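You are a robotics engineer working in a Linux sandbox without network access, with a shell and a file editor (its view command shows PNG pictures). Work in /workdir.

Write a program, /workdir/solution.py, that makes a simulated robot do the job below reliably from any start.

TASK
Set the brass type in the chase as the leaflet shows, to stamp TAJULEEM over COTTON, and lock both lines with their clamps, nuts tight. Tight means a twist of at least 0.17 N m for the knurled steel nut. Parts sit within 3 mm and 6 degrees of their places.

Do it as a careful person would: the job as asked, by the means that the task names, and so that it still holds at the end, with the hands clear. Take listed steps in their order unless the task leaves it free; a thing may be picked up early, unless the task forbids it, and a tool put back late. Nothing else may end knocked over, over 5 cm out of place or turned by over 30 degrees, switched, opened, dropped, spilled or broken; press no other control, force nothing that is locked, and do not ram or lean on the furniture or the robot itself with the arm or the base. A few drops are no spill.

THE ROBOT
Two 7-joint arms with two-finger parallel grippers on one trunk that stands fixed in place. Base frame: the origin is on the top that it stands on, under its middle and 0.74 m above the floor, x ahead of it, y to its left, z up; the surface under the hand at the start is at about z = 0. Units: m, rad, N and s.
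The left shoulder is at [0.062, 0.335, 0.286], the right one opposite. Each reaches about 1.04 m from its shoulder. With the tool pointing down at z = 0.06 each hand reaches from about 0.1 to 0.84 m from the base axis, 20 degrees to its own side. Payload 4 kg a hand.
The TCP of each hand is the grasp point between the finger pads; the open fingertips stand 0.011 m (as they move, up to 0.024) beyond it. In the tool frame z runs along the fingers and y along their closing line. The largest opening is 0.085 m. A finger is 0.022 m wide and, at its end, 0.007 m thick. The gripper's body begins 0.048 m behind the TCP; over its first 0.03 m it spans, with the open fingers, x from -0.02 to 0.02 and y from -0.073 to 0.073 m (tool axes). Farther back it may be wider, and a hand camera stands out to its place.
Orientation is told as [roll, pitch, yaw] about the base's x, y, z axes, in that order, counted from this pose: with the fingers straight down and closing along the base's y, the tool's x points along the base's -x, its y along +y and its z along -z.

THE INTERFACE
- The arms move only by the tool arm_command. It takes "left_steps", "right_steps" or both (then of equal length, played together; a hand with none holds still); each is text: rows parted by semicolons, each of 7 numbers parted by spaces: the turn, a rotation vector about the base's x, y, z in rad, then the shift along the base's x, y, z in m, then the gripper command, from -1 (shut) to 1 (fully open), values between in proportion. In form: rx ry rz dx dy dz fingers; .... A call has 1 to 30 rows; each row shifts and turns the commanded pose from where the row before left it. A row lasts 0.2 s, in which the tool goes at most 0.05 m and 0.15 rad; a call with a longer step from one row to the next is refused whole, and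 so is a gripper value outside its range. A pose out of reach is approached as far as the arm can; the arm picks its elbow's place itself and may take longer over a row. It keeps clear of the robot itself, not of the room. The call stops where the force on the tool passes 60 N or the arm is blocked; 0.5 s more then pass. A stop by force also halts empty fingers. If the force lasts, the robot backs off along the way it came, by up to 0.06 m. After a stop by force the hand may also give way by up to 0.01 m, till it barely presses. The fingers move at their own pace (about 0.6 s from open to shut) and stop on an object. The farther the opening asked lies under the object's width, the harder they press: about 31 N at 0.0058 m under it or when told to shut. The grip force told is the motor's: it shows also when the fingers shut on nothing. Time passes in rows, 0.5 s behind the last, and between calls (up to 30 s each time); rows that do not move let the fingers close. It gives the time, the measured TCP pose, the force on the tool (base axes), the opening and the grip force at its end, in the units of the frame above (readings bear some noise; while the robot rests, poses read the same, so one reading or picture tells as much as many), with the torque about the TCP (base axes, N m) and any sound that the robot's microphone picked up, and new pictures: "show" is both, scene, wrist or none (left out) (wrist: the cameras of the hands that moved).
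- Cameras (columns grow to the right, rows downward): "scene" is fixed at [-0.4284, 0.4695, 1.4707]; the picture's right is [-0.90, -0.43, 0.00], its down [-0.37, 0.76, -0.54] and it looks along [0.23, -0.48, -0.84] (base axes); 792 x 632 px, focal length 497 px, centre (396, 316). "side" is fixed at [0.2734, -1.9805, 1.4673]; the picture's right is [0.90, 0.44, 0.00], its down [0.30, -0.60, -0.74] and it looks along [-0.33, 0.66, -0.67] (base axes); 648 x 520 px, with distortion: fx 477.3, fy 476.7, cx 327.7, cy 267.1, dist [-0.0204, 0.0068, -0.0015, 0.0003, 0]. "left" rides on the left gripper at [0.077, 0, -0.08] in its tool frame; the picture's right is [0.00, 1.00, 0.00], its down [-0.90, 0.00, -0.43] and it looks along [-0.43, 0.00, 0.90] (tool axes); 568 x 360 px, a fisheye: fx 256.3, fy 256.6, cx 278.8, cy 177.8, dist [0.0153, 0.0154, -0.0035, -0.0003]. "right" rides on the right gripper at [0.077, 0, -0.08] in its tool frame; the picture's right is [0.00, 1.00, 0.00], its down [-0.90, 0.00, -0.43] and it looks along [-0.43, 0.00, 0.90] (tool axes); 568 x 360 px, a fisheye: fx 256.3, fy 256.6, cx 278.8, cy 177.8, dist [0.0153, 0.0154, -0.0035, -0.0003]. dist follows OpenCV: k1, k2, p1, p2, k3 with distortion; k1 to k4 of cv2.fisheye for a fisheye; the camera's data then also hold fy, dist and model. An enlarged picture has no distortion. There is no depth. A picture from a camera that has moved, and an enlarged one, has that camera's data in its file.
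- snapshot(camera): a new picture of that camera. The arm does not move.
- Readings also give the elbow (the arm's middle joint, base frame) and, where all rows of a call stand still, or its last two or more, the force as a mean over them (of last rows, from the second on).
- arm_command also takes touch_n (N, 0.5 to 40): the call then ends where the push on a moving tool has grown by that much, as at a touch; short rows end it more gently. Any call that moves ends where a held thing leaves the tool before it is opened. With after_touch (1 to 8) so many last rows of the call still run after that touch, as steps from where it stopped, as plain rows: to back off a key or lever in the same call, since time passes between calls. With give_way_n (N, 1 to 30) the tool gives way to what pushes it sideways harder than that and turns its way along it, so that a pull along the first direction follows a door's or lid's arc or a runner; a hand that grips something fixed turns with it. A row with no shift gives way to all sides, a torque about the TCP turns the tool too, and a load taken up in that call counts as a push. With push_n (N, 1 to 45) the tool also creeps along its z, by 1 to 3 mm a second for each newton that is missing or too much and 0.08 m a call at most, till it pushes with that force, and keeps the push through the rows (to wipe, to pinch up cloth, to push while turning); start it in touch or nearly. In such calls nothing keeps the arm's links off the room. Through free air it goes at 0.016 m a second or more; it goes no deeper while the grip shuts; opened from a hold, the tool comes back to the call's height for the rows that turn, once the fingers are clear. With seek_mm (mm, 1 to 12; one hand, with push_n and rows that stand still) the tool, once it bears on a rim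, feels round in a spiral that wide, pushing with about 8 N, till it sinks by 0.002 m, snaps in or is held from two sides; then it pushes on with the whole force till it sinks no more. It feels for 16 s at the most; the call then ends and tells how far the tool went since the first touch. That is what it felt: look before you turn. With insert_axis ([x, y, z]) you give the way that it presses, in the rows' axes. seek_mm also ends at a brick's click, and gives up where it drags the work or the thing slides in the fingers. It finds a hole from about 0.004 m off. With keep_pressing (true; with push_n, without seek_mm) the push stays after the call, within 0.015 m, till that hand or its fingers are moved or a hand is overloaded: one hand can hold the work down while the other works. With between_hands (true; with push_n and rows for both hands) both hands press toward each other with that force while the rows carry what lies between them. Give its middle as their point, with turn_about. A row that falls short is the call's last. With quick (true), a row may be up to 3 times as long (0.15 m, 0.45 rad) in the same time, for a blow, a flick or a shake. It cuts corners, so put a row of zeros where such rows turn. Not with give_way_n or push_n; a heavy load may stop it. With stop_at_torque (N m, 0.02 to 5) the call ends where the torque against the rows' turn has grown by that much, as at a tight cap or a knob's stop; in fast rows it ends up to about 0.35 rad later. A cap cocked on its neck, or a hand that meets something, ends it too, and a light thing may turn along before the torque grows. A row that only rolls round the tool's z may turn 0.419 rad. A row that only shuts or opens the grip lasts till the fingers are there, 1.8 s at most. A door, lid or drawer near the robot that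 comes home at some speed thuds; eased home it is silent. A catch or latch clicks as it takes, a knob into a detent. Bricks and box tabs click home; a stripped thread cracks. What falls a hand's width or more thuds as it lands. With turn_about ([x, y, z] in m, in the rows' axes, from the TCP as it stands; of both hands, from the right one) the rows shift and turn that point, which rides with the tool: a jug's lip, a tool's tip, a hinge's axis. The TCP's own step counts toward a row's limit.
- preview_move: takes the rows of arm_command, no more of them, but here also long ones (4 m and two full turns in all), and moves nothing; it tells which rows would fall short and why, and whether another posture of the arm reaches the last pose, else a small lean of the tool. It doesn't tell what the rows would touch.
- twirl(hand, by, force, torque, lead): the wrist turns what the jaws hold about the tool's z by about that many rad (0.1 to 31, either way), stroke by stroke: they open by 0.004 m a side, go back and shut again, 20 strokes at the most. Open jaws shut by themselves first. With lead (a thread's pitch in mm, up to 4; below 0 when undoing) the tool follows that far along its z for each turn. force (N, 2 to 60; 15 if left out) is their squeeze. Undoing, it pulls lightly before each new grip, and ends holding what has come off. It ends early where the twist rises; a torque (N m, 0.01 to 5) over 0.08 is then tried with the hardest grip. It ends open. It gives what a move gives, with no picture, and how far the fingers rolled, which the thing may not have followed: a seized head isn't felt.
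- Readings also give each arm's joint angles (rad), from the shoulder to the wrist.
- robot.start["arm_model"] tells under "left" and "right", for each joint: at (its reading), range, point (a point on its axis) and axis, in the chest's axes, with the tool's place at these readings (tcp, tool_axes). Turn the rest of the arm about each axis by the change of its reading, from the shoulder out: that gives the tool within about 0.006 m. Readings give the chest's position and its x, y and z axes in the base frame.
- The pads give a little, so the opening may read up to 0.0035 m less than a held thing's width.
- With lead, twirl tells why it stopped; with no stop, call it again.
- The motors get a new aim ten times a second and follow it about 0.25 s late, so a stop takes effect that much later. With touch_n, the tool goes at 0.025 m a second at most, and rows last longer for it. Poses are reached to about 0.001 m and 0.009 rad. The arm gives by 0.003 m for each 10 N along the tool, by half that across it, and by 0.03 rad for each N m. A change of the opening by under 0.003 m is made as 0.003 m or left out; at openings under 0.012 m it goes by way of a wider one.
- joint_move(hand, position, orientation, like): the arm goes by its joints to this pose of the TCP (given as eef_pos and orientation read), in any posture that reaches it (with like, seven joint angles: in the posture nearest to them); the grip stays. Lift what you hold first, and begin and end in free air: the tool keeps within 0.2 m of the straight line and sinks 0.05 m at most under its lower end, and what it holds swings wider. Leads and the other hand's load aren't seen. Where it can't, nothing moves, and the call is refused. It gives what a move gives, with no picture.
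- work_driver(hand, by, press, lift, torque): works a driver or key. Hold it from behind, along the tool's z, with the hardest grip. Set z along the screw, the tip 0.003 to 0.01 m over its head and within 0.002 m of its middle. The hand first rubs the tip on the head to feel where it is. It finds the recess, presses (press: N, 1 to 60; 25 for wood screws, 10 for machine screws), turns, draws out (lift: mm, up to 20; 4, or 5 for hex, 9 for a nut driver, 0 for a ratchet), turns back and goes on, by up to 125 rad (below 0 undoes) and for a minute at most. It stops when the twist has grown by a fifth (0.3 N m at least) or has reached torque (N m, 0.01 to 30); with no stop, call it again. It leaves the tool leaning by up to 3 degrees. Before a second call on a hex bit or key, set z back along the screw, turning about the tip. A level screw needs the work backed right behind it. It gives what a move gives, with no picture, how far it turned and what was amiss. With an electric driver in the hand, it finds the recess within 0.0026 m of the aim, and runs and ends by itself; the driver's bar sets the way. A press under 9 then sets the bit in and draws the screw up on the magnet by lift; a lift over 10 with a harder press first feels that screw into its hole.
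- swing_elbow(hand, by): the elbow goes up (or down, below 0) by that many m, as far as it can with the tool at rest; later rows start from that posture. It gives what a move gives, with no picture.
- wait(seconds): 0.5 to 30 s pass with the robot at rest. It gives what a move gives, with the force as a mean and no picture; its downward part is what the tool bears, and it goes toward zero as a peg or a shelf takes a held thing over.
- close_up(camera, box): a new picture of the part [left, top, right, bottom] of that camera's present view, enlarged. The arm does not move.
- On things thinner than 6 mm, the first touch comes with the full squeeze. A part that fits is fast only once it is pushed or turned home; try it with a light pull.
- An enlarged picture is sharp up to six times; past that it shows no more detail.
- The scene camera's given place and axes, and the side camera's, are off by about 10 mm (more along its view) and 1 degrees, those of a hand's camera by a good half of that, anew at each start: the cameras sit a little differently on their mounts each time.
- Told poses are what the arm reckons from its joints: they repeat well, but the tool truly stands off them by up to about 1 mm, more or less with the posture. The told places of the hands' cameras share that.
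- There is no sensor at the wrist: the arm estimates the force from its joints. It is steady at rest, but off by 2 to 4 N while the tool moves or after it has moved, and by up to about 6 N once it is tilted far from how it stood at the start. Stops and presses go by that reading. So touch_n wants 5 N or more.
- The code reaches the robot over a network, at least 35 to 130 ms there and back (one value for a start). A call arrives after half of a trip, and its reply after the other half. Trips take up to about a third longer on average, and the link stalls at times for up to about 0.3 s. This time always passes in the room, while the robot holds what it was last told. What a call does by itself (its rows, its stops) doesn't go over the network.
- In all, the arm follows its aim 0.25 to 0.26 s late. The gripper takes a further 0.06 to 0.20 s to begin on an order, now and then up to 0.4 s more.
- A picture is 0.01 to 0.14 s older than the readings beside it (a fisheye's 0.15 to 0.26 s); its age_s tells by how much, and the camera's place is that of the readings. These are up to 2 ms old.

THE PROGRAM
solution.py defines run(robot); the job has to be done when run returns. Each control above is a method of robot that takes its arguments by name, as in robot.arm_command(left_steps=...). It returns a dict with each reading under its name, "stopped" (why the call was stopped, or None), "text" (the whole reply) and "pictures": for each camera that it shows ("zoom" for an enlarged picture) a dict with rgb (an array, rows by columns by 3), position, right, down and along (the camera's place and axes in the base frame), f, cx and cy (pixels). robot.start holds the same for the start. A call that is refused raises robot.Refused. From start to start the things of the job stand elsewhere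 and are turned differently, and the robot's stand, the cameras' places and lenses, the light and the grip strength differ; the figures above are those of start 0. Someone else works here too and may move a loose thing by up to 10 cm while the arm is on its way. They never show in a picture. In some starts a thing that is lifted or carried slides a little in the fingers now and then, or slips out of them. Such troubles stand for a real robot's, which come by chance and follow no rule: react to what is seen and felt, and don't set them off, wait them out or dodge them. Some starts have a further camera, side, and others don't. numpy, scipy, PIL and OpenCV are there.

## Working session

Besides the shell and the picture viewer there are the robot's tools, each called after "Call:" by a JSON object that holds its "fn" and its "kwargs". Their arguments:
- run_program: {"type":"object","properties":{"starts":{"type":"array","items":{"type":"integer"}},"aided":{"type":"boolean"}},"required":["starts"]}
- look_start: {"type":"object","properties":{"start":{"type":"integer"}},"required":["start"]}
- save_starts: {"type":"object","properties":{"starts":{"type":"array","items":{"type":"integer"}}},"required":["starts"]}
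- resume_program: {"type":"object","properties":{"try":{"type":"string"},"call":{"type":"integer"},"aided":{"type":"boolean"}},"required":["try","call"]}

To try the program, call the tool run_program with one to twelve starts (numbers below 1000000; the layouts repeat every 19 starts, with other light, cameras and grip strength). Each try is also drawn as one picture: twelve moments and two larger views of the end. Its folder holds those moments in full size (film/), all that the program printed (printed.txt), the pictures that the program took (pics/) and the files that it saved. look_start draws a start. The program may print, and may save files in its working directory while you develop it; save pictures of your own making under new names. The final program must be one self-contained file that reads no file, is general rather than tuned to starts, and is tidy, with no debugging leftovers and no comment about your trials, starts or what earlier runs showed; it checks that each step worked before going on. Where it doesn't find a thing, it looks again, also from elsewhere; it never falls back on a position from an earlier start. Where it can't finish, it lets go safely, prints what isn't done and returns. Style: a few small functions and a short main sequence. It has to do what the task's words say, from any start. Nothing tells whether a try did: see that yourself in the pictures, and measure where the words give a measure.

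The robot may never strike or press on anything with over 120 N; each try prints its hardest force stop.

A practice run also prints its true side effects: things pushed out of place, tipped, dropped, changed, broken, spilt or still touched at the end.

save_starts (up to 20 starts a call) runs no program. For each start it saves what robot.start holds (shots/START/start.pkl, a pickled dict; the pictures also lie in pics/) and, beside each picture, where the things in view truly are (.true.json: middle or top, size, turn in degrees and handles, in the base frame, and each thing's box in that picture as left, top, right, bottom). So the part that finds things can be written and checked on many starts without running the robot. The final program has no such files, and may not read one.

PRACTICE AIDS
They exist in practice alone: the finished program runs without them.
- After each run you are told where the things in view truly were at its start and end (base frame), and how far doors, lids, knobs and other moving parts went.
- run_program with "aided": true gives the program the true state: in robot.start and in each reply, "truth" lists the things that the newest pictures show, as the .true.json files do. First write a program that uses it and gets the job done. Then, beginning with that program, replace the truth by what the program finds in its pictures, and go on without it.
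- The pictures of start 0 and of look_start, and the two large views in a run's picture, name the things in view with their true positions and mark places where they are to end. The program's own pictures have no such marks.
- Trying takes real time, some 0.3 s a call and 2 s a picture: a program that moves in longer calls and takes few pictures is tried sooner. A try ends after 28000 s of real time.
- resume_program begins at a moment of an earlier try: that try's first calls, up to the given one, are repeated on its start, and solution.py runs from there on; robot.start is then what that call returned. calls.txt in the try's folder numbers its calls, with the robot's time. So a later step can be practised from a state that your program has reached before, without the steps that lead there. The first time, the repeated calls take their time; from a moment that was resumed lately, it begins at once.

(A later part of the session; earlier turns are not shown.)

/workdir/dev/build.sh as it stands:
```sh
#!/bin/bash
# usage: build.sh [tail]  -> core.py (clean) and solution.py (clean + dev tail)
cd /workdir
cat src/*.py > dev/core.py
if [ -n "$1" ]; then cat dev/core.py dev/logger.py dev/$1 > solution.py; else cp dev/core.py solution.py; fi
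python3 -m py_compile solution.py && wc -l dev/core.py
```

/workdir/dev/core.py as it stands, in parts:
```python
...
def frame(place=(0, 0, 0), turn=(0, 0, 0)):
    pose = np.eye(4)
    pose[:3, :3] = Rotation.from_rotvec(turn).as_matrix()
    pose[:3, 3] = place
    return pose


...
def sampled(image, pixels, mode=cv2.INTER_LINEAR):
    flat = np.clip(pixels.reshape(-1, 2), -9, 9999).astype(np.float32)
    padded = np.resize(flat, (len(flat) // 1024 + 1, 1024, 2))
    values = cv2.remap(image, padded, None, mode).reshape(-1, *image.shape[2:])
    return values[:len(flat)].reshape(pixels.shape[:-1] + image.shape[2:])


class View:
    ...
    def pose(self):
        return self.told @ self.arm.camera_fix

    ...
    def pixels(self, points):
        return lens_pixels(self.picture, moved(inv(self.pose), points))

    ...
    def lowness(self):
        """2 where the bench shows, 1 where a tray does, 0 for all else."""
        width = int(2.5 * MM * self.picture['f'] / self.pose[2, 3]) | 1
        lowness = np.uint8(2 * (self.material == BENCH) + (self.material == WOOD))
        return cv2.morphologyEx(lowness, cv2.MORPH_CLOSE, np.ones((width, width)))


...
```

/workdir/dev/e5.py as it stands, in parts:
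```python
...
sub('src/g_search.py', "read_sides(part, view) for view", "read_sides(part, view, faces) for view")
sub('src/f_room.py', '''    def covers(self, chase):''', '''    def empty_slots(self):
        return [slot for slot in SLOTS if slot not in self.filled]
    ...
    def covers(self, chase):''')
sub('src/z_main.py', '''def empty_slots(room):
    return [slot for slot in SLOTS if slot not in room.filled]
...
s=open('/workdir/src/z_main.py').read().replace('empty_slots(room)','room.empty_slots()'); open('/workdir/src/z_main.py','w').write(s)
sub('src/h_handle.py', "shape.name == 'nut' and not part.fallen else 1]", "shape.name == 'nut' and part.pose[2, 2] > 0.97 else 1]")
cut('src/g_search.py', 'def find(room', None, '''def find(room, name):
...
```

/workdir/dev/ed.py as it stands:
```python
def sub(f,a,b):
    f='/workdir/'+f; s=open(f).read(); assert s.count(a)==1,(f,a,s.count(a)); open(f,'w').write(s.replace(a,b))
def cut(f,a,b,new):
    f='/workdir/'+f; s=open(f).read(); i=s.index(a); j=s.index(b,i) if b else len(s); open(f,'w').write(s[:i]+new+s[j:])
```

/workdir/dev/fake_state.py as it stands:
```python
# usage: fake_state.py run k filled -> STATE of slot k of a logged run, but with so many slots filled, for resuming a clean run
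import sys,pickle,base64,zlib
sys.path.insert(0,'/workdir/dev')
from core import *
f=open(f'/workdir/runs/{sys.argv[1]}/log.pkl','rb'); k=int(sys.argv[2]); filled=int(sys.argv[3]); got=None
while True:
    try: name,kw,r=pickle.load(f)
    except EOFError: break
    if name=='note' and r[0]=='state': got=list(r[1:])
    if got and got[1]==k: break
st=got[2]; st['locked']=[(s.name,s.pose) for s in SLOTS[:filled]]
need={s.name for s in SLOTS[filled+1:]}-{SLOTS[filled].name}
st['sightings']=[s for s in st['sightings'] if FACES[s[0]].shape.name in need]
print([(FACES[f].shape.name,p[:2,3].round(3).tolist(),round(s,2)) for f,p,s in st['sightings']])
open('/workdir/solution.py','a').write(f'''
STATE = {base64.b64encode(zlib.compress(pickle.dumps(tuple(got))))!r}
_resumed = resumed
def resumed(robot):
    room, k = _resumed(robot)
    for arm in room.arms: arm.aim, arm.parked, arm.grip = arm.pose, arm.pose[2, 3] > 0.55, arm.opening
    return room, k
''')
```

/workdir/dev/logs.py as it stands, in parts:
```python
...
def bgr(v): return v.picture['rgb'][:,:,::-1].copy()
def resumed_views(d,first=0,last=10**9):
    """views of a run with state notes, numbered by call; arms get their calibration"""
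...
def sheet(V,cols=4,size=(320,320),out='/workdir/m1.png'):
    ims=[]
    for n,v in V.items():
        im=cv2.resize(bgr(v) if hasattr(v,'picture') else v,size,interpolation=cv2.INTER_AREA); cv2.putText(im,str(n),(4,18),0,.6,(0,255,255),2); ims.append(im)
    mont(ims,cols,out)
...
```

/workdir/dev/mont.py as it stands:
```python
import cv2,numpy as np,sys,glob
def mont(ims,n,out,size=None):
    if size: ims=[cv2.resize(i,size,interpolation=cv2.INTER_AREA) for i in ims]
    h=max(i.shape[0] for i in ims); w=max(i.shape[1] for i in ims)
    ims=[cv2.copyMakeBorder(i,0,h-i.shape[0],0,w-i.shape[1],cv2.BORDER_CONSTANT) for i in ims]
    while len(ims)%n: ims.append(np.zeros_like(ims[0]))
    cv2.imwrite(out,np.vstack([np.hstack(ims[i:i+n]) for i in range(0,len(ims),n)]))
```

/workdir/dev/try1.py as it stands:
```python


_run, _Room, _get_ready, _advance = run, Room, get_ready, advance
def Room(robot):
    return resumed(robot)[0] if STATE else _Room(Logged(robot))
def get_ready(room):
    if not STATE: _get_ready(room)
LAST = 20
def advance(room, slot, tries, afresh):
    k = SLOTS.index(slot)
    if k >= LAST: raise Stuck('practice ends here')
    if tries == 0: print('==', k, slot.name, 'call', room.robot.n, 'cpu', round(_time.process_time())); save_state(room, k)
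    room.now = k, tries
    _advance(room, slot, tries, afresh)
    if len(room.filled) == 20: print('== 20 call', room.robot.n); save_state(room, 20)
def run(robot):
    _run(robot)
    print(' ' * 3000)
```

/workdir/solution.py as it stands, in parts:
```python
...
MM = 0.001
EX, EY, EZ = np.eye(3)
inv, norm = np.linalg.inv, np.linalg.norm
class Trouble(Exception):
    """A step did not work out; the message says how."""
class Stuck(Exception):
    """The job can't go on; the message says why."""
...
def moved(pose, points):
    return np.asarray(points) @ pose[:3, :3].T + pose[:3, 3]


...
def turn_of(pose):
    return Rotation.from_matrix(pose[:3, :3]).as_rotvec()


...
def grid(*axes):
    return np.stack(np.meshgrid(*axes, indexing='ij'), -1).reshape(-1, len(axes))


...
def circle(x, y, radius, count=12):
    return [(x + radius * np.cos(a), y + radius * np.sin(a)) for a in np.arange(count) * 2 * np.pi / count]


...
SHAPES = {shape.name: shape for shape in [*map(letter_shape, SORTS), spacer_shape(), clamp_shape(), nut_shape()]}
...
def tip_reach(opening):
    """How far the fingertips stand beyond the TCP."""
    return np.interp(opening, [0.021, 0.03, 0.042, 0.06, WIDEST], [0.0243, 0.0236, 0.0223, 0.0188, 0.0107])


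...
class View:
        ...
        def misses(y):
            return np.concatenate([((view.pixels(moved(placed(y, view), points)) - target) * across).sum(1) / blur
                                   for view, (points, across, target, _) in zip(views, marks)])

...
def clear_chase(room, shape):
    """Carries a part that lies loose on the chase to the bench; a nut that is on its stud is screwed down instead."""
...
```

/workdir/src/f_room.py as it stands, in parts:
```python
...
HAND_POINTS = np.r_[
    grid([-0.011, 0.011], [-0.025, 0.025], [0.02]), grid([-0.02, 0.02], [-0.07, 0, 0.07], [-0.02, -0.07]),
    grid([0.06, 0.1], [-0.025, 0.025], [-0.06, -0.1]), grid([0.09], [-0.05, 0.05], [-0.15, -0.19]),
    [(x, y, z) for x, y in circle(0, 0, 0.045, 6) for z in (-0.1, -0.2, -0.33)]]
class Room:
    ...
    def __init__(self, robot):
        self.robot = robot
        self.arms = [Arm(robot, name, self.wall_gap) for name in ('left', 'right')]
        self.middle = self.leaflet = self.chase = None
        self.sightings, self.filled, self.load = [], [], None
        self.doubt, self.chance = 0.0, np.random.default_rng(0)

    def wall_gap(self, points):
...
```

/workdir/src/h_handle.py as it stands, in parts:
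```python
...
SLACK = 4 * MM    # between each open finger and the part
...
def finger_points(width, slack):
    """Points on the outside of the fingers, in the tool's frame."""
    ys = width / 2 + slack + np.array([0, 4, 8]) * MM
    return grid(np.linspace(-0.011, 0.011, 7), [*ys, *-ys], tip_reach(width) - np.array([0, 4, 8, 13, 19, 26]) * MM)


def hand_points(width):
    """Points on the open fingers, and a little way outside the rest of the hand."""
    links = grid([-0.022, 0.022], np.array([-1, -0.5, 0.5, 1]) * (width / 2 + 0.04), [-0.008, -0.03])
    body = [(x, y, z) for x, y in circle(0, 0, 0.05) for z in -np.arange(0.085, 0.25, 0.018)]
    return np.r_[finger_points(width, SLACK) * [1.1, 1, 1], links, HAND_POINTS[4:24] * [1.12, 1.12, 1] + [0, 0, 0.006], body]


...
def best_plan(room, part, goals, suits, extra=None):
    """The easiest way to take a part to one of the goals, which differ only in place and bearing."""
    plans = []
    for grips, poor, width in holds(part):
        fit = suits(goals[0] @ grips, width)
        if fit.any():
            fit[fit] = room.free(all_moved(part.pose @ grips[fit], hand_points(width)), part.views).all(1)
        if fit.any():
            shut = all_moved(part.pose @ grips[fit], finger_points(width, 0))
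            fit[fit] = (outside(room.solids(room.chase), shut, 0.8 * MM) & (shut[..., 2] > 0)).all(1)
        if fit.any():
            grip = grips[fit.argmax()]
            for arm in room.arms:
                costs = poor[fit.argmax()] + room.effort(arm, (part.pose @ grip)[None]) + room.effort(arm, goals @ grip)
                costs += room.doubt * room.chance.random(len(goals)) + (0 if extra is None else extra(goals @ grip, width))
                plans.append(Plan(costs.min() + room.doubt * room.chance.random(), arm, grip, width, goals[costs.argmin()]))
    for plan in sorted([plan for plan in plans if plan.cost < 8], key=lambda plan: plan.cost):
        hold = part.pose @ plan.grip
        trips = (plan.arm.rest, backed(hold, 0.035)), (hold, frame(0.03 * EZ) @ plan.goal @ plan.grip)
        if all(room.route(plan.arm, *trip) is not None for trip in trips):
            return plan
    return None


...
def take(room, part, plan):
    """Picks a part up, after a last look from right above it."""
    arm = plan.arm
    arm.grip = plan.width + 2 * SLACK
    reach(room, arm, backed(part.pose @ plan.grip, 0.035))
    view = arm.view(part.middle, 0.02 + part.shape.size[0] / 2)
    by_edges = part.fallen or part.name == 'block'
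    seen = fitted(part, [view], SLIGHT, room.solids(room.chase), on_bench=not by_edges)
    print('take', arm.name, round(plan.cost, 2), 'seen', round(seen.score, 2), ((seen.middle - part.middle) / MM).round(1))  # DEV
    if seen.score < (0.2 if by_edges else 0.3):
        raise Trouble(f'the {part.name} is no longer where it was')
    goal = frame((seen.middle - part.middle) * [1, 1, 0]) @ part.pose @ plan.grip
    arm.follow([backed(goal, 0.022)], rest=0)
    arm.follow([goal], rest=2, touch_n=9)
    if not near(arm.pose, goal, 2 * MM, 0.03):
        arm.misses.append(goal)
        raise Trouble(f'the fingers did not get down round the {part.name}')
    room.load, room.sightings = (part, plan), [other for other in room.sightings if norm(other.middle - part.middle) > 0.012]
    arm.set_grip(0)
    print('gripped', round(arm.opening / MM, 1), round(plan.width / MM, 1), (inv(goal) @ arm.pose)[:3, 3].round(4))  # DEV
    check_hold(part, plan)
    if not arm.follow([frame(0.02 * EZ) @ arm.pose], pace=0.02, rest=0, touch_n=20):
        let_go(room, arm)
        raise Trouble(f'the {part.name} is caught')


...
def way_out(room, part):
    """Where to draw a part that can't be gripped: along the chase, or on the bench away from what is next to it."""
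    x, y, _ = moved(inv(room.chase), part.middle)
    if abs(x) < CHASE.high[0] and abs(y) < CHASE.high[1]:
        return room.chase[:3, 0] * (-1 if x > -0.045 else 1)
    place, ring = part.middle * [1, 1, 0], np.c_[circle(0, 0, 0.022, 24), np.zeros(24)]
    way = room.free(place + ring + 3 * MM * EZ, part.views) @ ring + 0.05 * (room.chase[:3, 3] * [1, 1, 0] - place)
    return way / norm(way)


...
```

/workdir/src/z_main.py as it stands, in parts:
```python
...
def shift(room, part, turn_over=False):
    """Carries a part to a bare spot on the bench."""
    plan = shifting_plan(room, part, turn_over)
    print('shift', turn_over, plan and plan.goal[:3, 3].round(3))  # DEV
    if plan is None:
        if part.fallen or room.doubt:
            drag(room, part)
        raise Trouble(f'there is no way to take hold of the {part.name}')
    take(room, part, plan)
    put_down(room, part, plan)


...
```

View /workdir/m1.png

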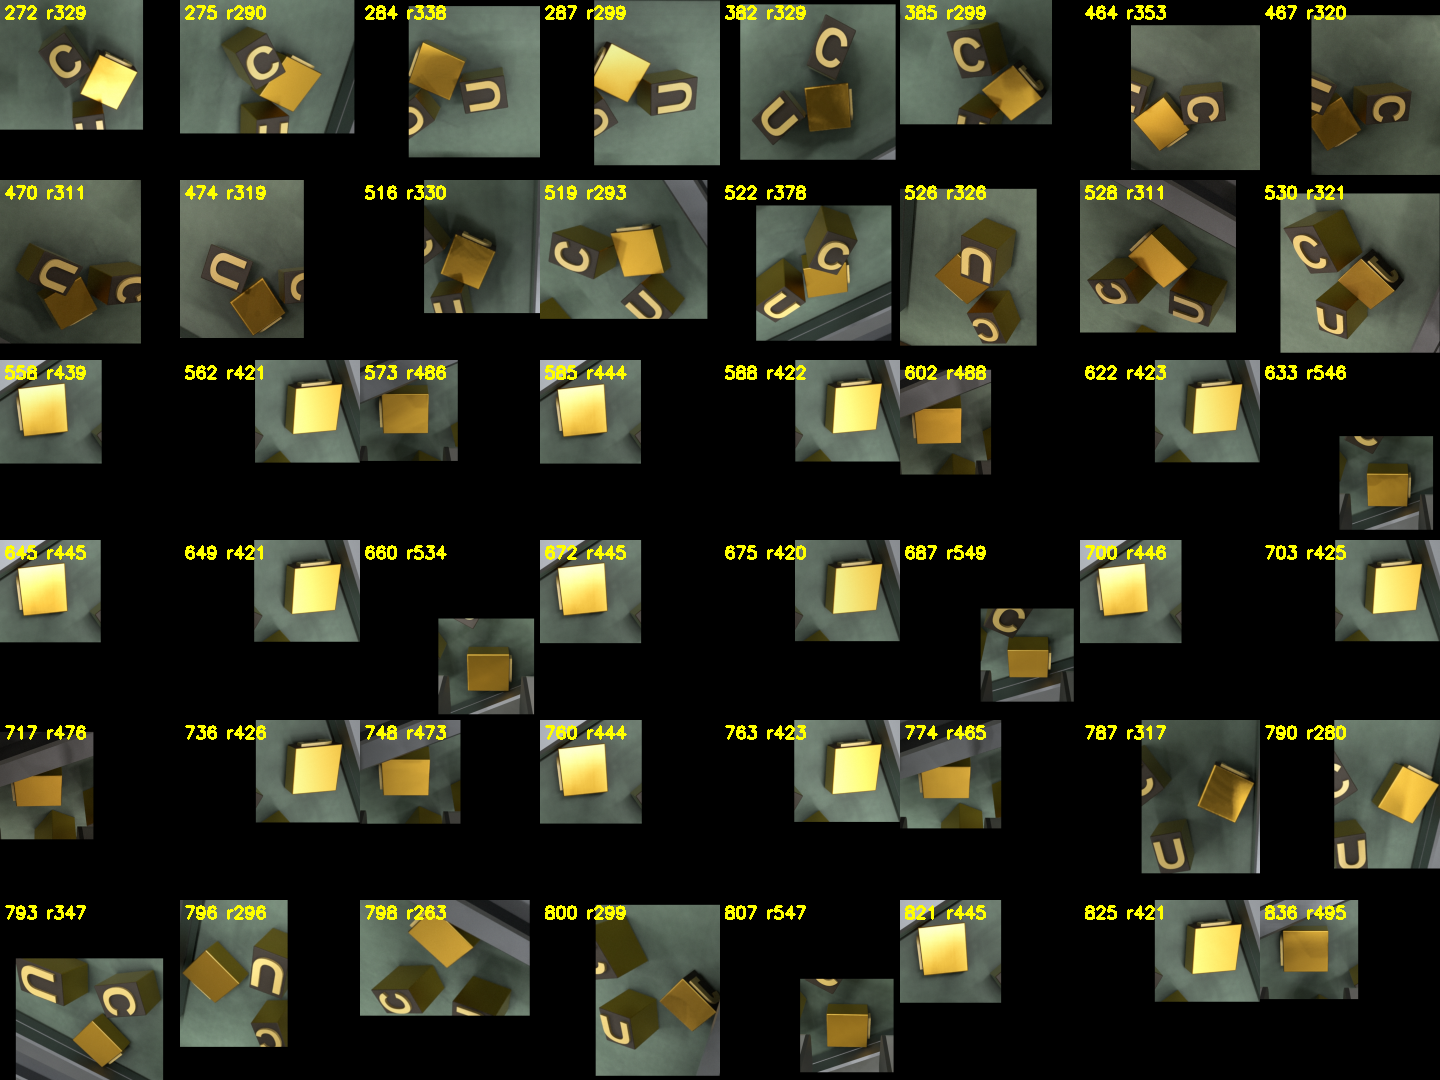

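```bash
cd /workdir && python3 - <<'PY'
import glob
calls=[l.split() for l in open('runs/062_start309/calls.txt')]
pic=[c for c in calls if c[3] in('close_up','snapshot')]
fs=sorted(glob.glob('runs/062_start309/pics/*.png'),key=lambda f:int(f.split('/')[-1].split('_')[0]))
fs=[f for f in fs if not f.split('/')[-1].startswith('000')]
print(len(pic),len(fs))
for c,f in zip(pic,fs):
    n=int(f.split('/')[-1].split('_')[0])
    if 525<n<605: print(c[0],c[1],f.split('/')[-1],end=' | ')
PY
dev/build.sh try1.py; echo "LAST = 1" >> solution.py
```

```text
765 765
480 767.4 526_zoom.png | 482 771.1 528_zoom.png | 484 774.7 530_zoom.png | 486 778.4 532_zoom.png | 488 780.3 534_zoom.png | 489 780.5 535_left.png | 502 805.0 549_zoom.png | 504 808.6 551_zoom.png | 506 811.4 553_zoom.png | 508 815.8 555_zoom.png | 510 824.1 557_zoom.png | 511 824.2 558_zoom.png | 513 827.8 561_zoom.png | 514 828.0 562_zoom.png | 516 832.3 564_zoom.png | 517 832.5 565_zoom.png | 518 832.9 566_right.png | 520 835.3 568_zoom.png | 522 836.8 570_zoom.png | 523 836.9 571_right.png | 525 842.3 573_zoom.png | 530 847.9 578_zoom.png | 532 851.5 580_zoom.png | 534 855.9 582_zoom.png | 536 864.2 584_zoom.png | 537 864.3 585_zoom.png | 539 867.8 587_zoom.png | 540 868.0 588_zoom.png | 542 872.3 591_zoom.png | 543 872.5 592_zoom.png | 544 872.9 593_right.png | 546 875.3 595_zoom.png | 548 876.8 597_zoom.png | 549 876.9 598_right.png | 553 889.8 602_zoom.png | 1872 dev/core.py
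```

Call:
{"fn": "run_program", "kwargs": {"starts": [309], "aided": false}}

```text
start 309: the program ran to its end; ended at 194 s after 105 calls; force stops 0; side effects: none; picture: runs/063_start309/film.png
truly, at the start (base frame, m): brass t letter middle [0.44, -0.092, 0.012], turned 98.0 degrees; brass a letter middle [0.438, 0.052, 0.012], turned -56.0 degrees; brass j letter middle [0.22, 0.266, 0.012], turned -105.0 degrees; brass u letter middle [0.264, 0.104, 0.012], turned 9.0 degrees; brass l letter middle [0.439, 0.287, 0.012], turned 40.0 degrees; brass e letter middle [0.238, -0.292, 0.012], turned 165.0 degrees; brass e letter middle [0.244, -0.109, 0.012], turned 24.0 degrees; brass m letter middle [0.306, 0.289, 0.02], turned 176.0 degrees; blue wedge clamp middle [0.446, 0.206, 0.01], turned 72.0 degrees; blank spacer middle [0.265, 0.022, 0.01], turned -72.0 degrees; brass c letter middle [0.254, 0.144, 0.012], turned -128.0 degrees; brass o letter middle [0.184, -0.092, 0.012], turned 23.0 degrees; brass t letter middle [0.152, 0.268, 0.012], turned 63.0 degrees; brass t letter middle [0.13, 0.018, 0.012], turned 68.0 degrees; brass o letter middle [0.226, 0.191, 0.012], turned 29.0 degrees; brass n letter middle [0.197, 0.125, 0.012], turned -92.0 degrees
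truly, at the end (base frame, m): brass t letter middle [0.44, -0.092, 0.012], turned 98.0 degrees; brass a letter middle [0.438, 0.052, 0.012], turned -56.0 degrees; brass j letter middle [0.22, 0.266, 0.012], turned -105.0 degrees; brass u letter middle [0.264, 0.104, 0.012], turned 9.0 degrees; brass l letter middle [0.439, 0.287, 0.012], turned 40.0 degrees; brass e letter middle [0.238, -0.292, 0.012], turned 165.0 degrees; brass e letter middle [0.244, -0.109, 0.012], turned 24.0 degrees; brass m letter middle [0.306, 0.289, 0.02], turned 176.0 degrees; blue wedge clamp middle [0.446, 0.206, 0.01], turned 72.0 degrees; blank spacer middle [0.265, 0.022, 0.01], turned -72.0 degrees; brass c letter middle [0.254, 0.144, 0.012], turned -128.0 degrees; brass o letter middle [0.184, -0.092, 0.012], turned 23.0 degrees; brass t letter middle [0.152, 0.268, 0.012], turned 63.0 degrees; brass t letter middle [0.381, 0.001, 0.02], turned -90.0 degrees; brass o letter middle [0.226, 0.191, 0.012], turned 29.0 degrees; brass n letter middle [0.197, 0.125, 0.012], turned -92.0 degrees
```

```bash
cd /workdir && python3 - <<'PY'
import sys; sys.path.insert(0,'dev')
from ed import sub
sub('src/h_handle.py',"""        arm.misses.append(goal)
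        raise Trouble(f'the fingers did not get down""","""        print('short', room.robot.n, ((inv(goal) @ arm.pose)[:3, 3] / MM).round(1), turn_of(inv(goal) @ arm.pose).round(3), 'z', goal[:3, 2].round(2), 'y', goal[:3, 1].round(2), arm.force.round(1), room.robot.last['stopped'], 'tips', (moved(inv(room.chase) @ goal, grid([-0.011, 0.011], [-arm.opening / 2 - 0.004, arm.opening / 2 + 0.004], [tip_reach(arm.opening)])) / MM).round(0).tolist())  # DEV
        arm.misses.append(goal)
        raise Trouble(f'the fingers did not get down""")
PY
dev/build.sh try1.py; echo "LAST = 3" >> solution.py; python3 dev/fake_state.py 063_start309 0 2; cat >> solution.py <<'PY'
def get_ready(room):
    clear_chase(room, SHAPES['J'])
    raise Stuck('practice ends here')
PY
sed -n 490,503p runs/062_start309/calls.txt | tr '\n' ';'
```

```text
1873 dev/core.py
[]
490 786.3 s arm_command;491 788.0 s joint_move;492 792.8 s arm_command;493 794.7 s arm_command;494 795.7 s arm_command;495 796.6 s arm_command;496 797.6 s arm_command;497 798.6 s arm_command;498 799.6 s arm_command;499 801.7 s arm_command;500 802.9 s arm_command;501 804.9 s arm_command;502 805.0 s close_up;503 808.5 s arm_command;
```

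Call:
{"fn": "resume_program", "kwargs": {"try": "062_start309", "call": 502}}

```text
start 309: the program ran to its end; ended at 1192 s after 221 calls; force stops 0; side effects: none; picture: runs/064_start309/film.png
truly, at the start (base frame, m): brass t letter middle [0.44, -0.092, 0.012], turned 98.0 degrees; brass a letter middle [0.438, 0.052, 0.012], turned -56.0 degrees; brass j letter middle [0.22, 0.266, 0.012], turned -105.0 degrees; brass u letter middle [0.264, 0.104, 0.012], turned 9.0 degrees; brass l letter middle [0.439, 0.287, 0.012], turned 40.0 degrees; brass e letter middle [0.238, -0.292, 0.012], turned 165.0 degrees; brass e letter middle [0.244, -0.109, 0.012], turned 24.0 degrees; brass m letter middle [0.306, 0.289, 0.02], turned 176.0 degrees; blue wedge clamp middle [0.446, 0.206, 0.01], turned 72.0 degrees; blank spacer middle [0.265, 0.022, 0.01], turned -72.0 degrees; brass c letter middle [0.254, 0.144, 0.012], turned -128.0 degrees; brass o letter middle [0.184, -0.092, 0.012], turned 23.0 degrees; brass t letter middle [0.152, 0.268, 0.012], turned 63.0 degrees; brass t letter middle [0.13, 0.018, 0.012], turned 68.0 degrees; brass o letter middle [0.226, 0.191, 0.012], turned 29.0 degrees; brass n letter middle [0.197, 0.125, 0.012], turned -92.0 degrees
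truly, at the end (base frame, m): brass t letter middle [0.44, -0.092, 0.012], turned 98.0 degrees; brass a letter middle [0.381, 0.016, 0.02], turned -90.0 degrees; brass j letter middle [0.29, 0.132, 0.006], turned 66.0 degrees; brass u letter middle [0.264, 0.104, 0.012], turned 11.0 degrees; brass l letter middle [0.439, 0.287, 0.012], turned 40.0 degrees; brass e letter middle [0.244, -0.109, 0.012], turned 24.0 degrees; brass m letter middle [0.306, 0.289, 0.02], turned 176.0 degrees; blue wedge clamp middle [0.446, 0.206, 0.01], turned 72.0 degrees; blank spacer middle [0.265, 0.022, 0.01], turned -72.0 degrees; brass c letter middle [0.251, 0.141, 0.012], turned -144.0 degrees; brass o letter middle [0.184, -0.092, 0.012], turned 23.0 degrees; brass t letter middle [0.152, 0.268, 0.012], turned 63.0 degrees; brass t letter middle [0.381, 0.001, 0.02], turned -90.0 degrees; brass o letter middle [0.226, 0.191, 0.012], turned 29.0 degrees; brass n letter middle [0.197, 0.125, 0.012], turned -92.0 degrees; blank spacer middle [0.483, 0.105, 0.01], turned 157.0 degrees
```

```bash
cd /workdir; grep -v '^ *$' runs/064_start309/printed.txt | cut -c1-330 | head -60; tail -c 600 solution.py
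```

```text
located J (np.float64(0.64), array([-51.1, -65.4,   5.4]), array([-1.  , -0.08,  0.03]))
  close 0.58 [-50.8 -65.5   5.2] [-1.   -0.03 -0.  ]
shift False [ 0.206 -0.005  0.007]
take right 1.99 seen 0.58 [-0.1 -0.3  0.2]
short 52 [ -0.1  -0.6 -13.6] [-0.003 -0.002 -0.002] z [ 0.03 -0.02 -1.  ] y [-0.42 -0.91  0.  ] [ 0.  -1.3  2.7] stopped in row 1 (right hand): the force on the tool changed by as much as was asked; the commanded pose now lies on the row's line, as far along as the tool got tips [[-75.0, -74.0, 2.0], [-41.0, -90.0, 2.0], [-66.0,
Trying again: the fingers did not get down round the J
located J (np.float64(0.62), array([-51.1, -65.1,   5.3]), array([-1. , -0.1, -0. ]))
  close 0.58 [-51.  -65.5   4.9] [-1.   -0.03 -0.  ]
shift False [0.206 0.006 0.007]
take left 3.27 seen 0.6 [ 0.6 -0.4  0.3]
short 80 [ -0.5  -0.  -11.7] [-0.004  0.     0.002] z [-0.13  0.06 -0.99] y [-0.41 -0.91  0.  ] [0.1 1.5 2.5] stopped in row 1 (left hand): the force on the tool changed by as much as was asked; the commanded pose now lies on the row's line, as far along as the tool got tips [[-76.0, -74.0, 6.0], [-41.0, -90.0, 6.0], [-67.0, -55
Trying again: the fingers did not get down round the J
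located J (np.float64(0.64), array([-51.1, -65.6,   5.1]), array([-1.  , -0.04,  0.03]))
  close 0.69 [-51.1 -65.5   4.6] [-1.    0.01 -0.  ]
shift False [0.185 0.251 0.007]
take right 3.32 seen 0.72 [1.2 0.  1.1]
short 109 [ -0.2   1.2 -13.9] [0.002 0.003 0.002] z [-0.01  0.   -1.  ] y [ 0.41  0.91 -0.  ] [0.  0.8 1.4] stopped in row 1 (right hand): the force on the tool changed by as much as was asked; the commanded pose now lies on the row's line, as far along as the tool got tips [[-32.0, -68.0, 2.0], [-67.0, -53.0, 2.0], [-41.0, -88.
Trying again: the fingers did not get down round the J
located J (np.float64(0.64), array([-51.2, -65.4,   5.4]), array([-1.  , -0.09,  0.03]))
  close 0.55 [-51.1 -65.6   5.2] [-1.   -0.03 -0.01]
shift False [ 0.24  -0.049  0.007]
take right 4.8 seen 0.48 [ 0.2 -0.3  0.3]
short 135 [ -0.6  -1.5 -10.8] [-0.     0.     0.002] z [-0.13  0.05 -0.99] y [-0.41 -0.91  0.01] [0.3 1.6 0.9] stopped in row 2 (right hand): the force on the tool changed by as much as was asked; the commanded pose now lies on the row's line, as far along as the tool got tips [[-76.0, -75.0, 6.0], [-41.0, -91.0, 6.0], [-67.0, -
Trying again: the fingers did not get down round the J
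located J (np.float64(0.63), array([-51.2, -65.4,   5.5]), array([-0.99, -0.08,  0.06]))
  close 0.62 [-50.7 -65.4   5.1] [-1.   -0.02 -0.  ]
shift False [ 0.21  -0.009  0.007]
take right 4.75 seen 0.62 [-0.4 -0.1  0.4]
short 161 [  0.2  -0.3 -12.2] [-0.002 -0.004 -0.   ] z [ 0.17 -0.08 -0.98] y [-0.41 -0.91  0.  ] [-1.   0.3  2.5] stopped in row 1 (right hand): the force on the tool changed by as much as was asked; the commanded pose now lies on the row's line, as far along as the tool got tips [[-75.0, -73.0, 3.0], [-40.0, -89.0, 3.0], [-66.0
Trying again: the fingers did not get down round the J
located J (np.float64(0.61), array([-50.9, -65.3,   5.5]), array([-1.  ,  0.02, -0.02]))
  close 0.58 [-51.  -65.5   5.1] [-1.   -0.03 -0.01]
shift False [ 0.236 -0.045  0.007]
take left 4.83 seen 0.6 [ 0.5 -0.2 -0. ]
short 189 [-0.1 -0.1 -8.6] [-0.005 -0.     0.   ] z [-0.29  0.12 -0.95] y [-0.41 -0.91  0.01] [ 0.1 -0.8  1.5] stopped in row 2 (left hand): the force on the tool changed by as much as was asked; the commanded pose now lies on the row's line, as far along as the tool got tips [[-77.0, -76.0, 10.0], [-42.0, -91.0, 10.0], [-68.0, 
Trying again: the fingers did not get down round the J
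located J (np.float64(0.65), array([-51.1, -65.6,   5.1]), array([-1.  , -0.04,  0.02]))
  close 0.62 [-50.8 -65.7   5.2] [-1.    0.01 -0.  ]
shift False [0.204 0.001 0.007]
take right 5.09 seen 0.72 [0.9 0.6 0.6]
short 219 [ -0.5   0.5 -12.9] [0.001 0.001 0.003] z [ 0.15 -0.07 -0.99] y [ 0.41  0.91 -0.  ] [0.  0.  1.2] stopped in row 1 (right hand): the force on the tool changed by as much as was asked; the commanded pose now lies on the row's line, as far along as the tool got tips [[-32.0, -68.0, 6.0], [-67.0, -53.0, 6.0], [-41.0, -88.
Trying again: the fingers did not get down round the J
located J (np.float64(0.63), array([-51.2, -65.3,   5.4]), array([-0.99, -0.1 ,  0.01]))
  close 0.46 [-49.9 -66.3   7. ] [-1.   -0.03 -0.01]
shift False [0.245 0.252 0.007]
take right 5.34 seen 0.59 [ 2.   1.3 -0.4]
short 245 [ 1.2  1.4 -8.8] [0.003 0.001 0.002] z [-0.13  0.05 -0.99] y [ 0.42  0.91 -0.01] [0.7 1.2 4.1] stopped in row 2 (right hand): the force on the tool changed by as much as was asked; the commanded pose now lies on the row's line, as far along as the tool got tips [[-33.0, -69.0, 5.0], [-67.0, -53.0, 4.0], [-42.0, -89.0, 
Trying again: the fingers did not get down round the J
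Stopped, as practice ends here. Not done: J, U, L, E, E, M, spacer, C, O, T, T, O, N, spacer, clamp, clamp, nut, nut
YwDqw472nD+dcNtOy4anHsz/DQR/10SjN+HX09PmzgidC3Kr9U+tuj1sMrj/9atr1hHn00qMe4zY8MoPsKENKnV5J9xqunFMKcUlJXyaF3Q3pUCzoFrSqJIwAXTibfC4Lu270fztrs38f3UbWxbpIPnNWcA7WRTEonakdU0e53dtYtPEpvfzDg4OZeyv2wSXVgLJ8gGc/mh+4uxA8d323dtY5KT0CFFUwZ8DI12/+1V/SF/CTRw3V/PUw6HWqsxHiad4Rt23rvD7/Oc3yPIuZL13Rda8w+1TH9tA4qCTyDm5JoUT/BX6PraA='
_resumed = resumed
def resumed(robot):
    room, k = _resumed(robot)
    for arm in room.arms: arm.aim, arm.parked, arm.grip = arm.pose, arm.pose[2, 3] > 0.55, arm.opening
    return room, k
def get_ready(room):
    clear_chase(room, SHAPES['J'])
    raise Stuck('practice ends here')
```

```bash
cd /workdir && python3 - <<'PY'
import sys; sys.path.insert(0,'dev')
from ed import sub
sub('src/h_handle.py','''def hand_points(width):
    """Points on the open fingers, and a little way outside the rest of the hand."""
''','''def hand_points(width, margin=0.0):
    """Points on the open fingers and some margin outside them, and a little way outside the rest of the hand."""
    fingers = [finger_points(width, SLACK + more) * [1.1 + more / 0.011, 1, 1] for more in {0.0, margin}]
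''')
sub('src/h_handle.py','''    return np.r_[finger_points(width, SLACK) * [1.1, 1, 1], links, HAND_POINTS[4:24] * [1.12, 1.12, 1] + [0, 0, 0.006], body]''',
'''    return np.concatenate([*fingers, links, HAND_POINTS[4:24] * [1.12, 1.12, 1] + [0, 0, 0.006], body])''')
sub('src/h_handle.py',"hand_points(width)), part.views).all(1)","hand_points(width, room.margin)), part.views).all(1)")
sub('src/h_handle.py','''        arm.misses.append(goal)
        raise Trouble(f'the fingers did not get down round the {part.name}')
''','''        arm.misses.append(goal)
        room.margin += 1.5 * MM
        raise Trouble(f'the fingers did not get down round the {part.name}')
    room.margin = 0.0
''')
sub('src/h_handle.py','''    place, ring = part.middle * [1, 1, 0], np.c_[circle(0, 0, 0.022, 24), np.zeros(24)]
    way = room.free(place + ring + 3 * MM * EZ, part.views) @ ring + 0.05 * (room.chase[:3, 3] * [1, 1, 0] - place)
    return way / norm(way)
''','''    place, ways = part.middle * [1, 1, 0] + 3 * MM * EZ, np.c_[circle(0, 0, 1, 24), np.zeros(24)]
    free = np.mean([room.free(place + distance * ways, part.views) for distance in (0.022, 0.04)], axis=0)
    return ways[np.argmax(np.maximum(ways @ ways.T, 0) ** 2 @ free + 2 * ways @ (room.chase[:3, 3] - place))]
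''')
sub('src/z_main.py','''    if plan is None:
        if part.fallen or room.doubt:''','''    if plan is None:
        room.margin = 0.0
        if part.fallen or room.doubt:''')
sub('src/f_room.py','''        self.doubt, self.chance = 0.0, np.random.default_rng(0)
''','''        self.doubt, self.chance = 0.0, np.random.default_rng(0)    # plans vary more as the doubt grows
        self.margin = 0.0    # more room for the fingers, after they have met something
''')
PY
dev/build.sh try1.py; echo "LAST = 3" >> solution.py; python3 dev/fake_state.py 063_start309 0 2; cat >> solution.py <<'PY'
def get_ready(room):
    clear_chase(room, SHAPES['J'])
PY
```

```text
1878 dev/core.py
[]
```

Call:
{"fn": "resume_program", "kwargs": {"try": "062_start309", "call": 502}}

```text
start 309: the program ran to its end; ended at 1323 s after 317 calls; force stops 0; side effects: none; picture: runs/065_start309/film.png
truly, at the start (base frame, m): brass t letter middle [0.44, -0.092, 0.012], turned 98.0 degrees; brass a letter middle [0.438, 0.052, 0.012], turned -56.0 degrees; brass j letter middle [0.22, 0.266, 0.012], turned -105.0 degrees; brass u letter middle [0.264, 0.104, 0.012], turned 9.0 degrees; brass l letter middle [0.439, 0.287, 0.012], turned 40.0 degrees; brass e letter middle [0.238, -0.292, 0.012], turned 165.0 degrees; brass e letter middle [0.244, -0.109, 0.012], turned 24.0 degrees; brass m letter middle [0.306, 0.289, 0.02], turned 176.0 degrees; blue wedge clamp middle [0.446, 0.206, 0.01], turned 72.0 degrees; blank spacer middle [0.265, 0.022, 0.01], turned -72.0 degrees; brass c letter middle [0.254, 0.144, 0.012], turned -128.0 degrees; brass o letter middle [0.184, -0.092, 0.012], turned 23.0 degrees; brass t letter middle [0.152, 0.268, 0.012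], turned 63.0 degrees; brass t letter middle [0.13, 0.018, 0.012], turned 68.0 degrees; brass o letter middle [0.226, 0.191, 0.012], turned 29.0 degrees; brass n letter middle [0.197, 0.125, 0.012], turned -92.0 degrees
truly, at the end (base frame, m): brass t letter middle [0.44, -0.092, 0.012], turned 98.0 degrees; brass a letter middle [0.381, 0.016, 0.02], turned -90.0 degrees; brass j letter middle [0.381, 0.03, 0.02], turned -90.0 degrees; brass u letter middle [0.263, 0.104, 0.012], turned 9.0 degrees; brass l letter middle [0.439, 0.287, 0.012], turned 40.0 degrees; brass e letter middle [0.238, -0.292, 0.012], turned 165.0 degrees; brass e letter middle [0.244, -0.109, 0.012], turned 24.0 degrees; brass m letter middle [0.306, 0.289, 0.02], turned 176.0 degrees; blue wedge clamp middle [0.446, 0.206, 0.01], turned 72.0 degrees; blank spacer middle [0.265, 0.022, 0.01], turned -72.0 degrees; brass c letter middle [0.245, 0.147, 0.012], turned -127.0 degrees; brass o letter middle [0.184, -0.092, 0.012], turned 23.0 degrees; brass t letter middle [0.152, 0.268, 0.012], turned 63.0 degrees; brass t letter middle [0.381, 0.001, 0.02], turned -90.0 degrees; brass o letter middle [0.226, 0.191, 0.012], turned 29.0 degrees; brass n letter middle [0.197, 0.125, 0.012], turned -92.0 degrees
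```

```bash
cd /workdir && grep -v '^ *$' runs/$(ls runs | tail -1)/printed.txt | cut -c1-130 | head -60
```

```text
located J (np.float64(0.65), array([-51.2, -65.4,   5.6]), array([-0.99, -0.1 ,  0.05]))
  close 0.54 [-50.8 -65.5   5.2] [-1.   -0.03 -0.01]
shift False [ 0.206 -0.005  0.007]
take right 1.99 seen 0.55 [-0.1 -0.2  0.4]
short 52 [ -0.4  -0.2 -13.8] [-0.002  0.003 -0.004] z [ 0.03 -0.02 -1.  ] y [-0.42 -0.91  0.01] [-0.9 -0.2  2.2] stopped in row 1 
Trying again: the fingers did not get down round the J
located J (np.float64(0.61), array([-50.9, -65.4,   5.6]), array([-1.  , -0.03,  0.04]))
  close 0.55 [-50.9 -65.5   5.1] [-1.   -0.03 -0.01]
shift False [ 0.236 -0.034  0.007]
take left 3.33 seen 0.58 [0.9 0.2 0.2]
short 80 [ -0.1  -0.3 -11.3] [ 0.002 -0.    -0.001] z [-0.13  0.05 -0.99] y [-0.41 -0.91  0.01] [-0.2  1.1  1.1] stopped in row 1 
Trying again: the fingers did not get down round the J
located J (np.float64(0.65), array([-51. , -65.5,   5.1]), array([-1.  , -0.05,  0.01]))
  close 0.61 [-51.  -65.3   4.7] [-1.   -0.02 -0.  ]
shift False [0.206 0.006 0.007]
take right 3.86 seen 0.71 [1.3 0.2 0.8]
short 109 [ -0.2   1.7 -13. ] [ 0.002 -0.002 -0.   ] z [ 0.02 -0.01 -1.  ] y [ 0.41  0.91 -0.  ] [ 0.1 -1.3  2.5] stopped in row 1
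Trying again: the fingers did not get down round the J
located J (np.float64(0.64), array([-51.1, -65.4,   5.3]), array([-1.  , -0.08,  0.03]))
  close 0.6 [-50.9 -65.6   5.1] [-1.   -0.03 -0.01]
shift False None
drag left 1.73 [-0.5   0.87  0.  ] [-0.3  -0.   -0.96] [ 0.83  0.5  -0.26]
Trying again: there is no way to take hold of the J
located J (np.float64(0.32), array([-59.4, -64.6,   5.7]), array([-0.75, -0.03, -0.66]))
== 2 J call 149 cpu 54
swung 173 0.374 0.462 0.48
examined L [0.438 0.286 0.015] 0.93 -> ('L', np.float64(0.9))
examined E [ 0.239 -0.293  0.015] 0.93 -> ('E', np.float64(0.9))
examined T [0.153 0.268 0.015] 0.92 -> ('T', np.float64(0.86))
examined O [0.226 0.192 0.015] 0.91 -> ('O', np.float64(0.83))
examined T [ 0.44  -0.092  0.015] 0.91 -> ('T', np.float64(0.86))
examined O [ 0.185 -0.092  0.015] 0.91 -> ('O', np.float64(0.83))
examined M [0.305 0.286 0.015] 0.89 -> ('M', np.float64(0.89))
examined E [ 0.244 -0.109  0.015] 0.89 -> ('E', np.float64(0.89))
examined C [0.245 0.147 0.015] 0.89 -> ('C', np.float64(0.87))
examined N [0.198 0.125 0.015] 0.89 -> ('N', np.float64(0.89))
examined U [0.264 0.105 0.015] 0.89 -> ('U', np.float64(0.87))
examined block [ 0.246 -0.393  0.014] 0.74 -> None
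examined block [ 0.246 -0.341  0.014] 0.7 -> None
examined block [0.289 0.142 0.014] 0.7 -> ('J', np.float64(0.77))
shift False [ 0.236 -0.045  0.007]
take left 3.16 seen 0.74 [ 0.1 -0.3  0.1]
gripped 23.2 21.8 [-0.0004 -0.0001 -0.0001]
examined J [ 0.245 -0.039  0.007] 1.0 -> ('J', np.float64(0.75))
shift False [ 0.214 -0.002  0.002]
take left 3.42 seen 0.58 [ 0.1  0.1 -1.1]
gripped 20.8 20.8 [-0.0001 -0.0007 -0.0004]
examined J [0.215 0.001 0.013] 1.0 -> ('J', np.float64(0.88))
take left 1.2 seen 0.88 [0.2 0.3 0.3]
gripped 20.8 20.8 [0.0001 0.0004 0.0001]
aim 0.71 [ 0.7 -0.3  0.3] [ 0.  -0.4 -0. ] chase 0.66 [-0.3  0.1  0.2] [-0.01 -0.01 -0.15]
  floor [-4.8  0.3  1. ] [0.1 1.6 3.7]
  slid [-0.1  0.4  2.6] [ 2.2  3.4 -0.3]
sits J 0.81 [-0.1  0.3  0.6] [-0.3 -0.6 -0.3]
Stopped, as practice ends here. Not done: U, L, E, E, M, spacer, C, O, T, T, O, N, spacer, clamp, clamp, nut, nut
```

```bash
cd /workdir && cat > dev/t60.py <<'PY'
import sys; sys.path.insert(0,'/workdir/dev')
from logs import *
room,V=resumed_views('/workdir/runs/065_start309',28,52)
U=SHAPES['U']; pose=frame([0.264,0.104,0.001],np.radians(9)*EZ)
pts=moved(pose,U.cloud); ims={}
for n,v in V.items():
    low=sampled(v.lowness,v.pixels(pts),cv2.INTER_NEAREST)
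    px=v.pixels(moved(pose,U.middle)); r=int(v.picture['f']*0.04/norm(v.pose[:3,3]-pose[:3,3]))
    h,w=v.lowness.shape
    print(n,(low==2).mean().round(2),(low==1).mean().round(2),r)
    if 0<px[0]<w and 0<px[1]<h:
        im=bgr(v); m=im.copy(); m[v.lowness==2]=(255,0,255); m[v.lowness==1]=(255,255,0)
        for tag,a in(('',im),('m',m)):
            pad=cv2.copyMakeBorder(a,r,r,r,r,cv2.BORDER_CONSTANT); ims[f'{n}{tag}']=pad[int(px[1]):int(px[1])+2*r,int(px[0]):int(px[0])+2*r]
sheet(ims,6,(240,240))
PY
python3 dev/t60.py
```

```text
29 0.01 0.11 68
31 0.02 0.17 63
33 0.01 0.21 60
35 0.04 0.1 71
36 0.02 0.0 344
38 0.01 0.16 43
39 0.0 0.0 319
41 0.02 0.13 49
42 0.0 0.01 355
43 0.02 0.26 62
45 0.03 0.12 78
47 0.0 0.1 47
48 0.12 0.0 26
50 0.0 0.0 400
```

View /workdir/m1.png

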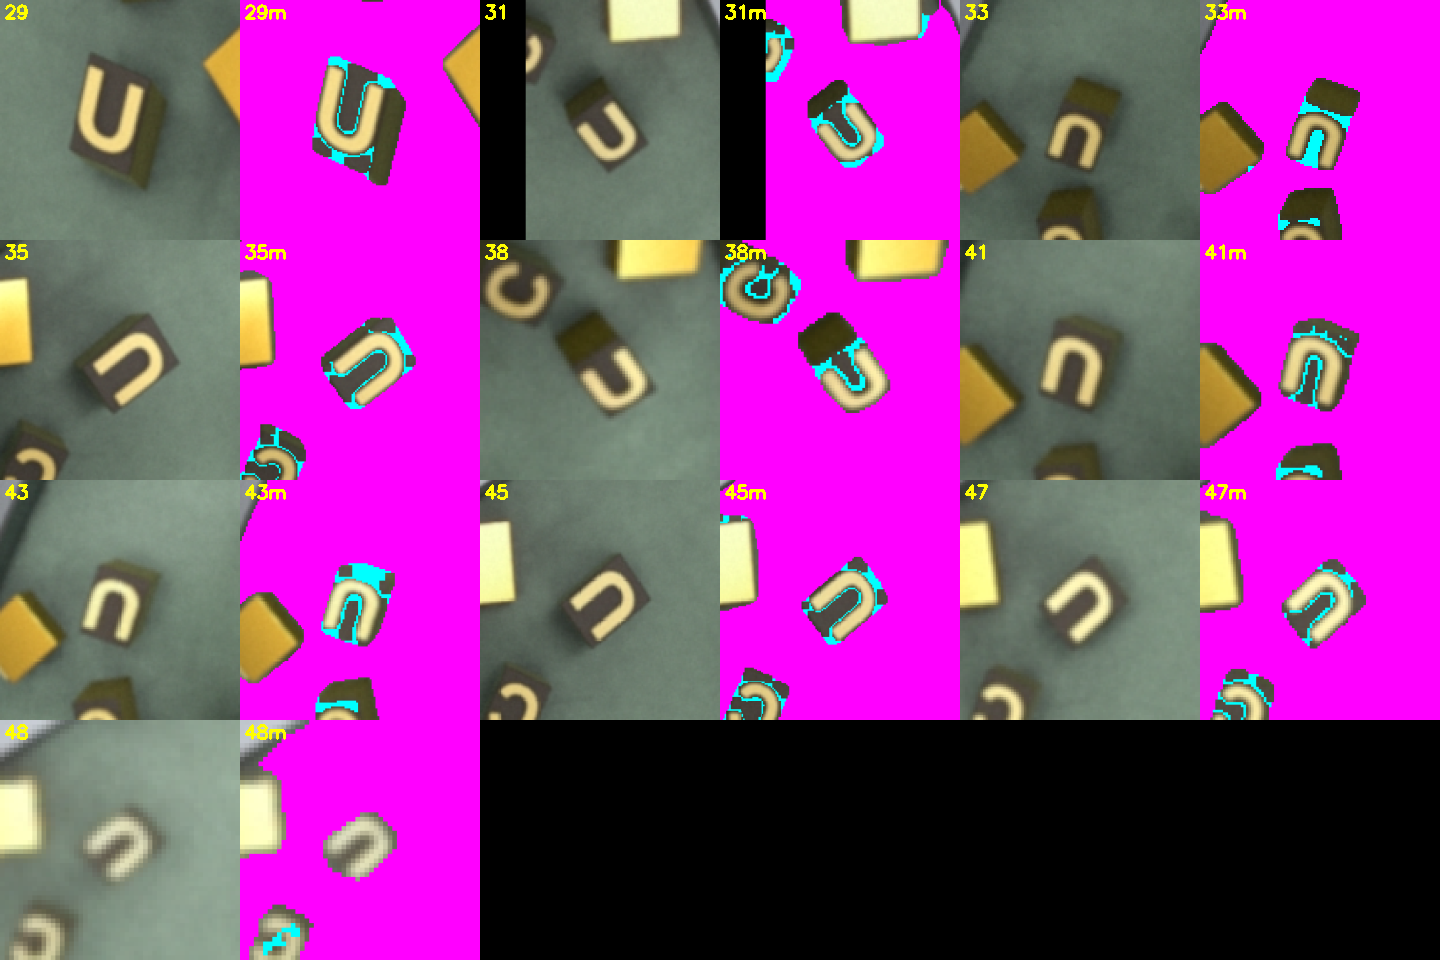

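```bash
cd /workdir && sed -i 's/room.margin += 1.5 \* MM/room.margin += 2.5 * MM/' src/h_handle.py && dev/build.sh try1.py; echo "LAST = 5" >> solution.py
```

```text
1878 dev/core.py
```

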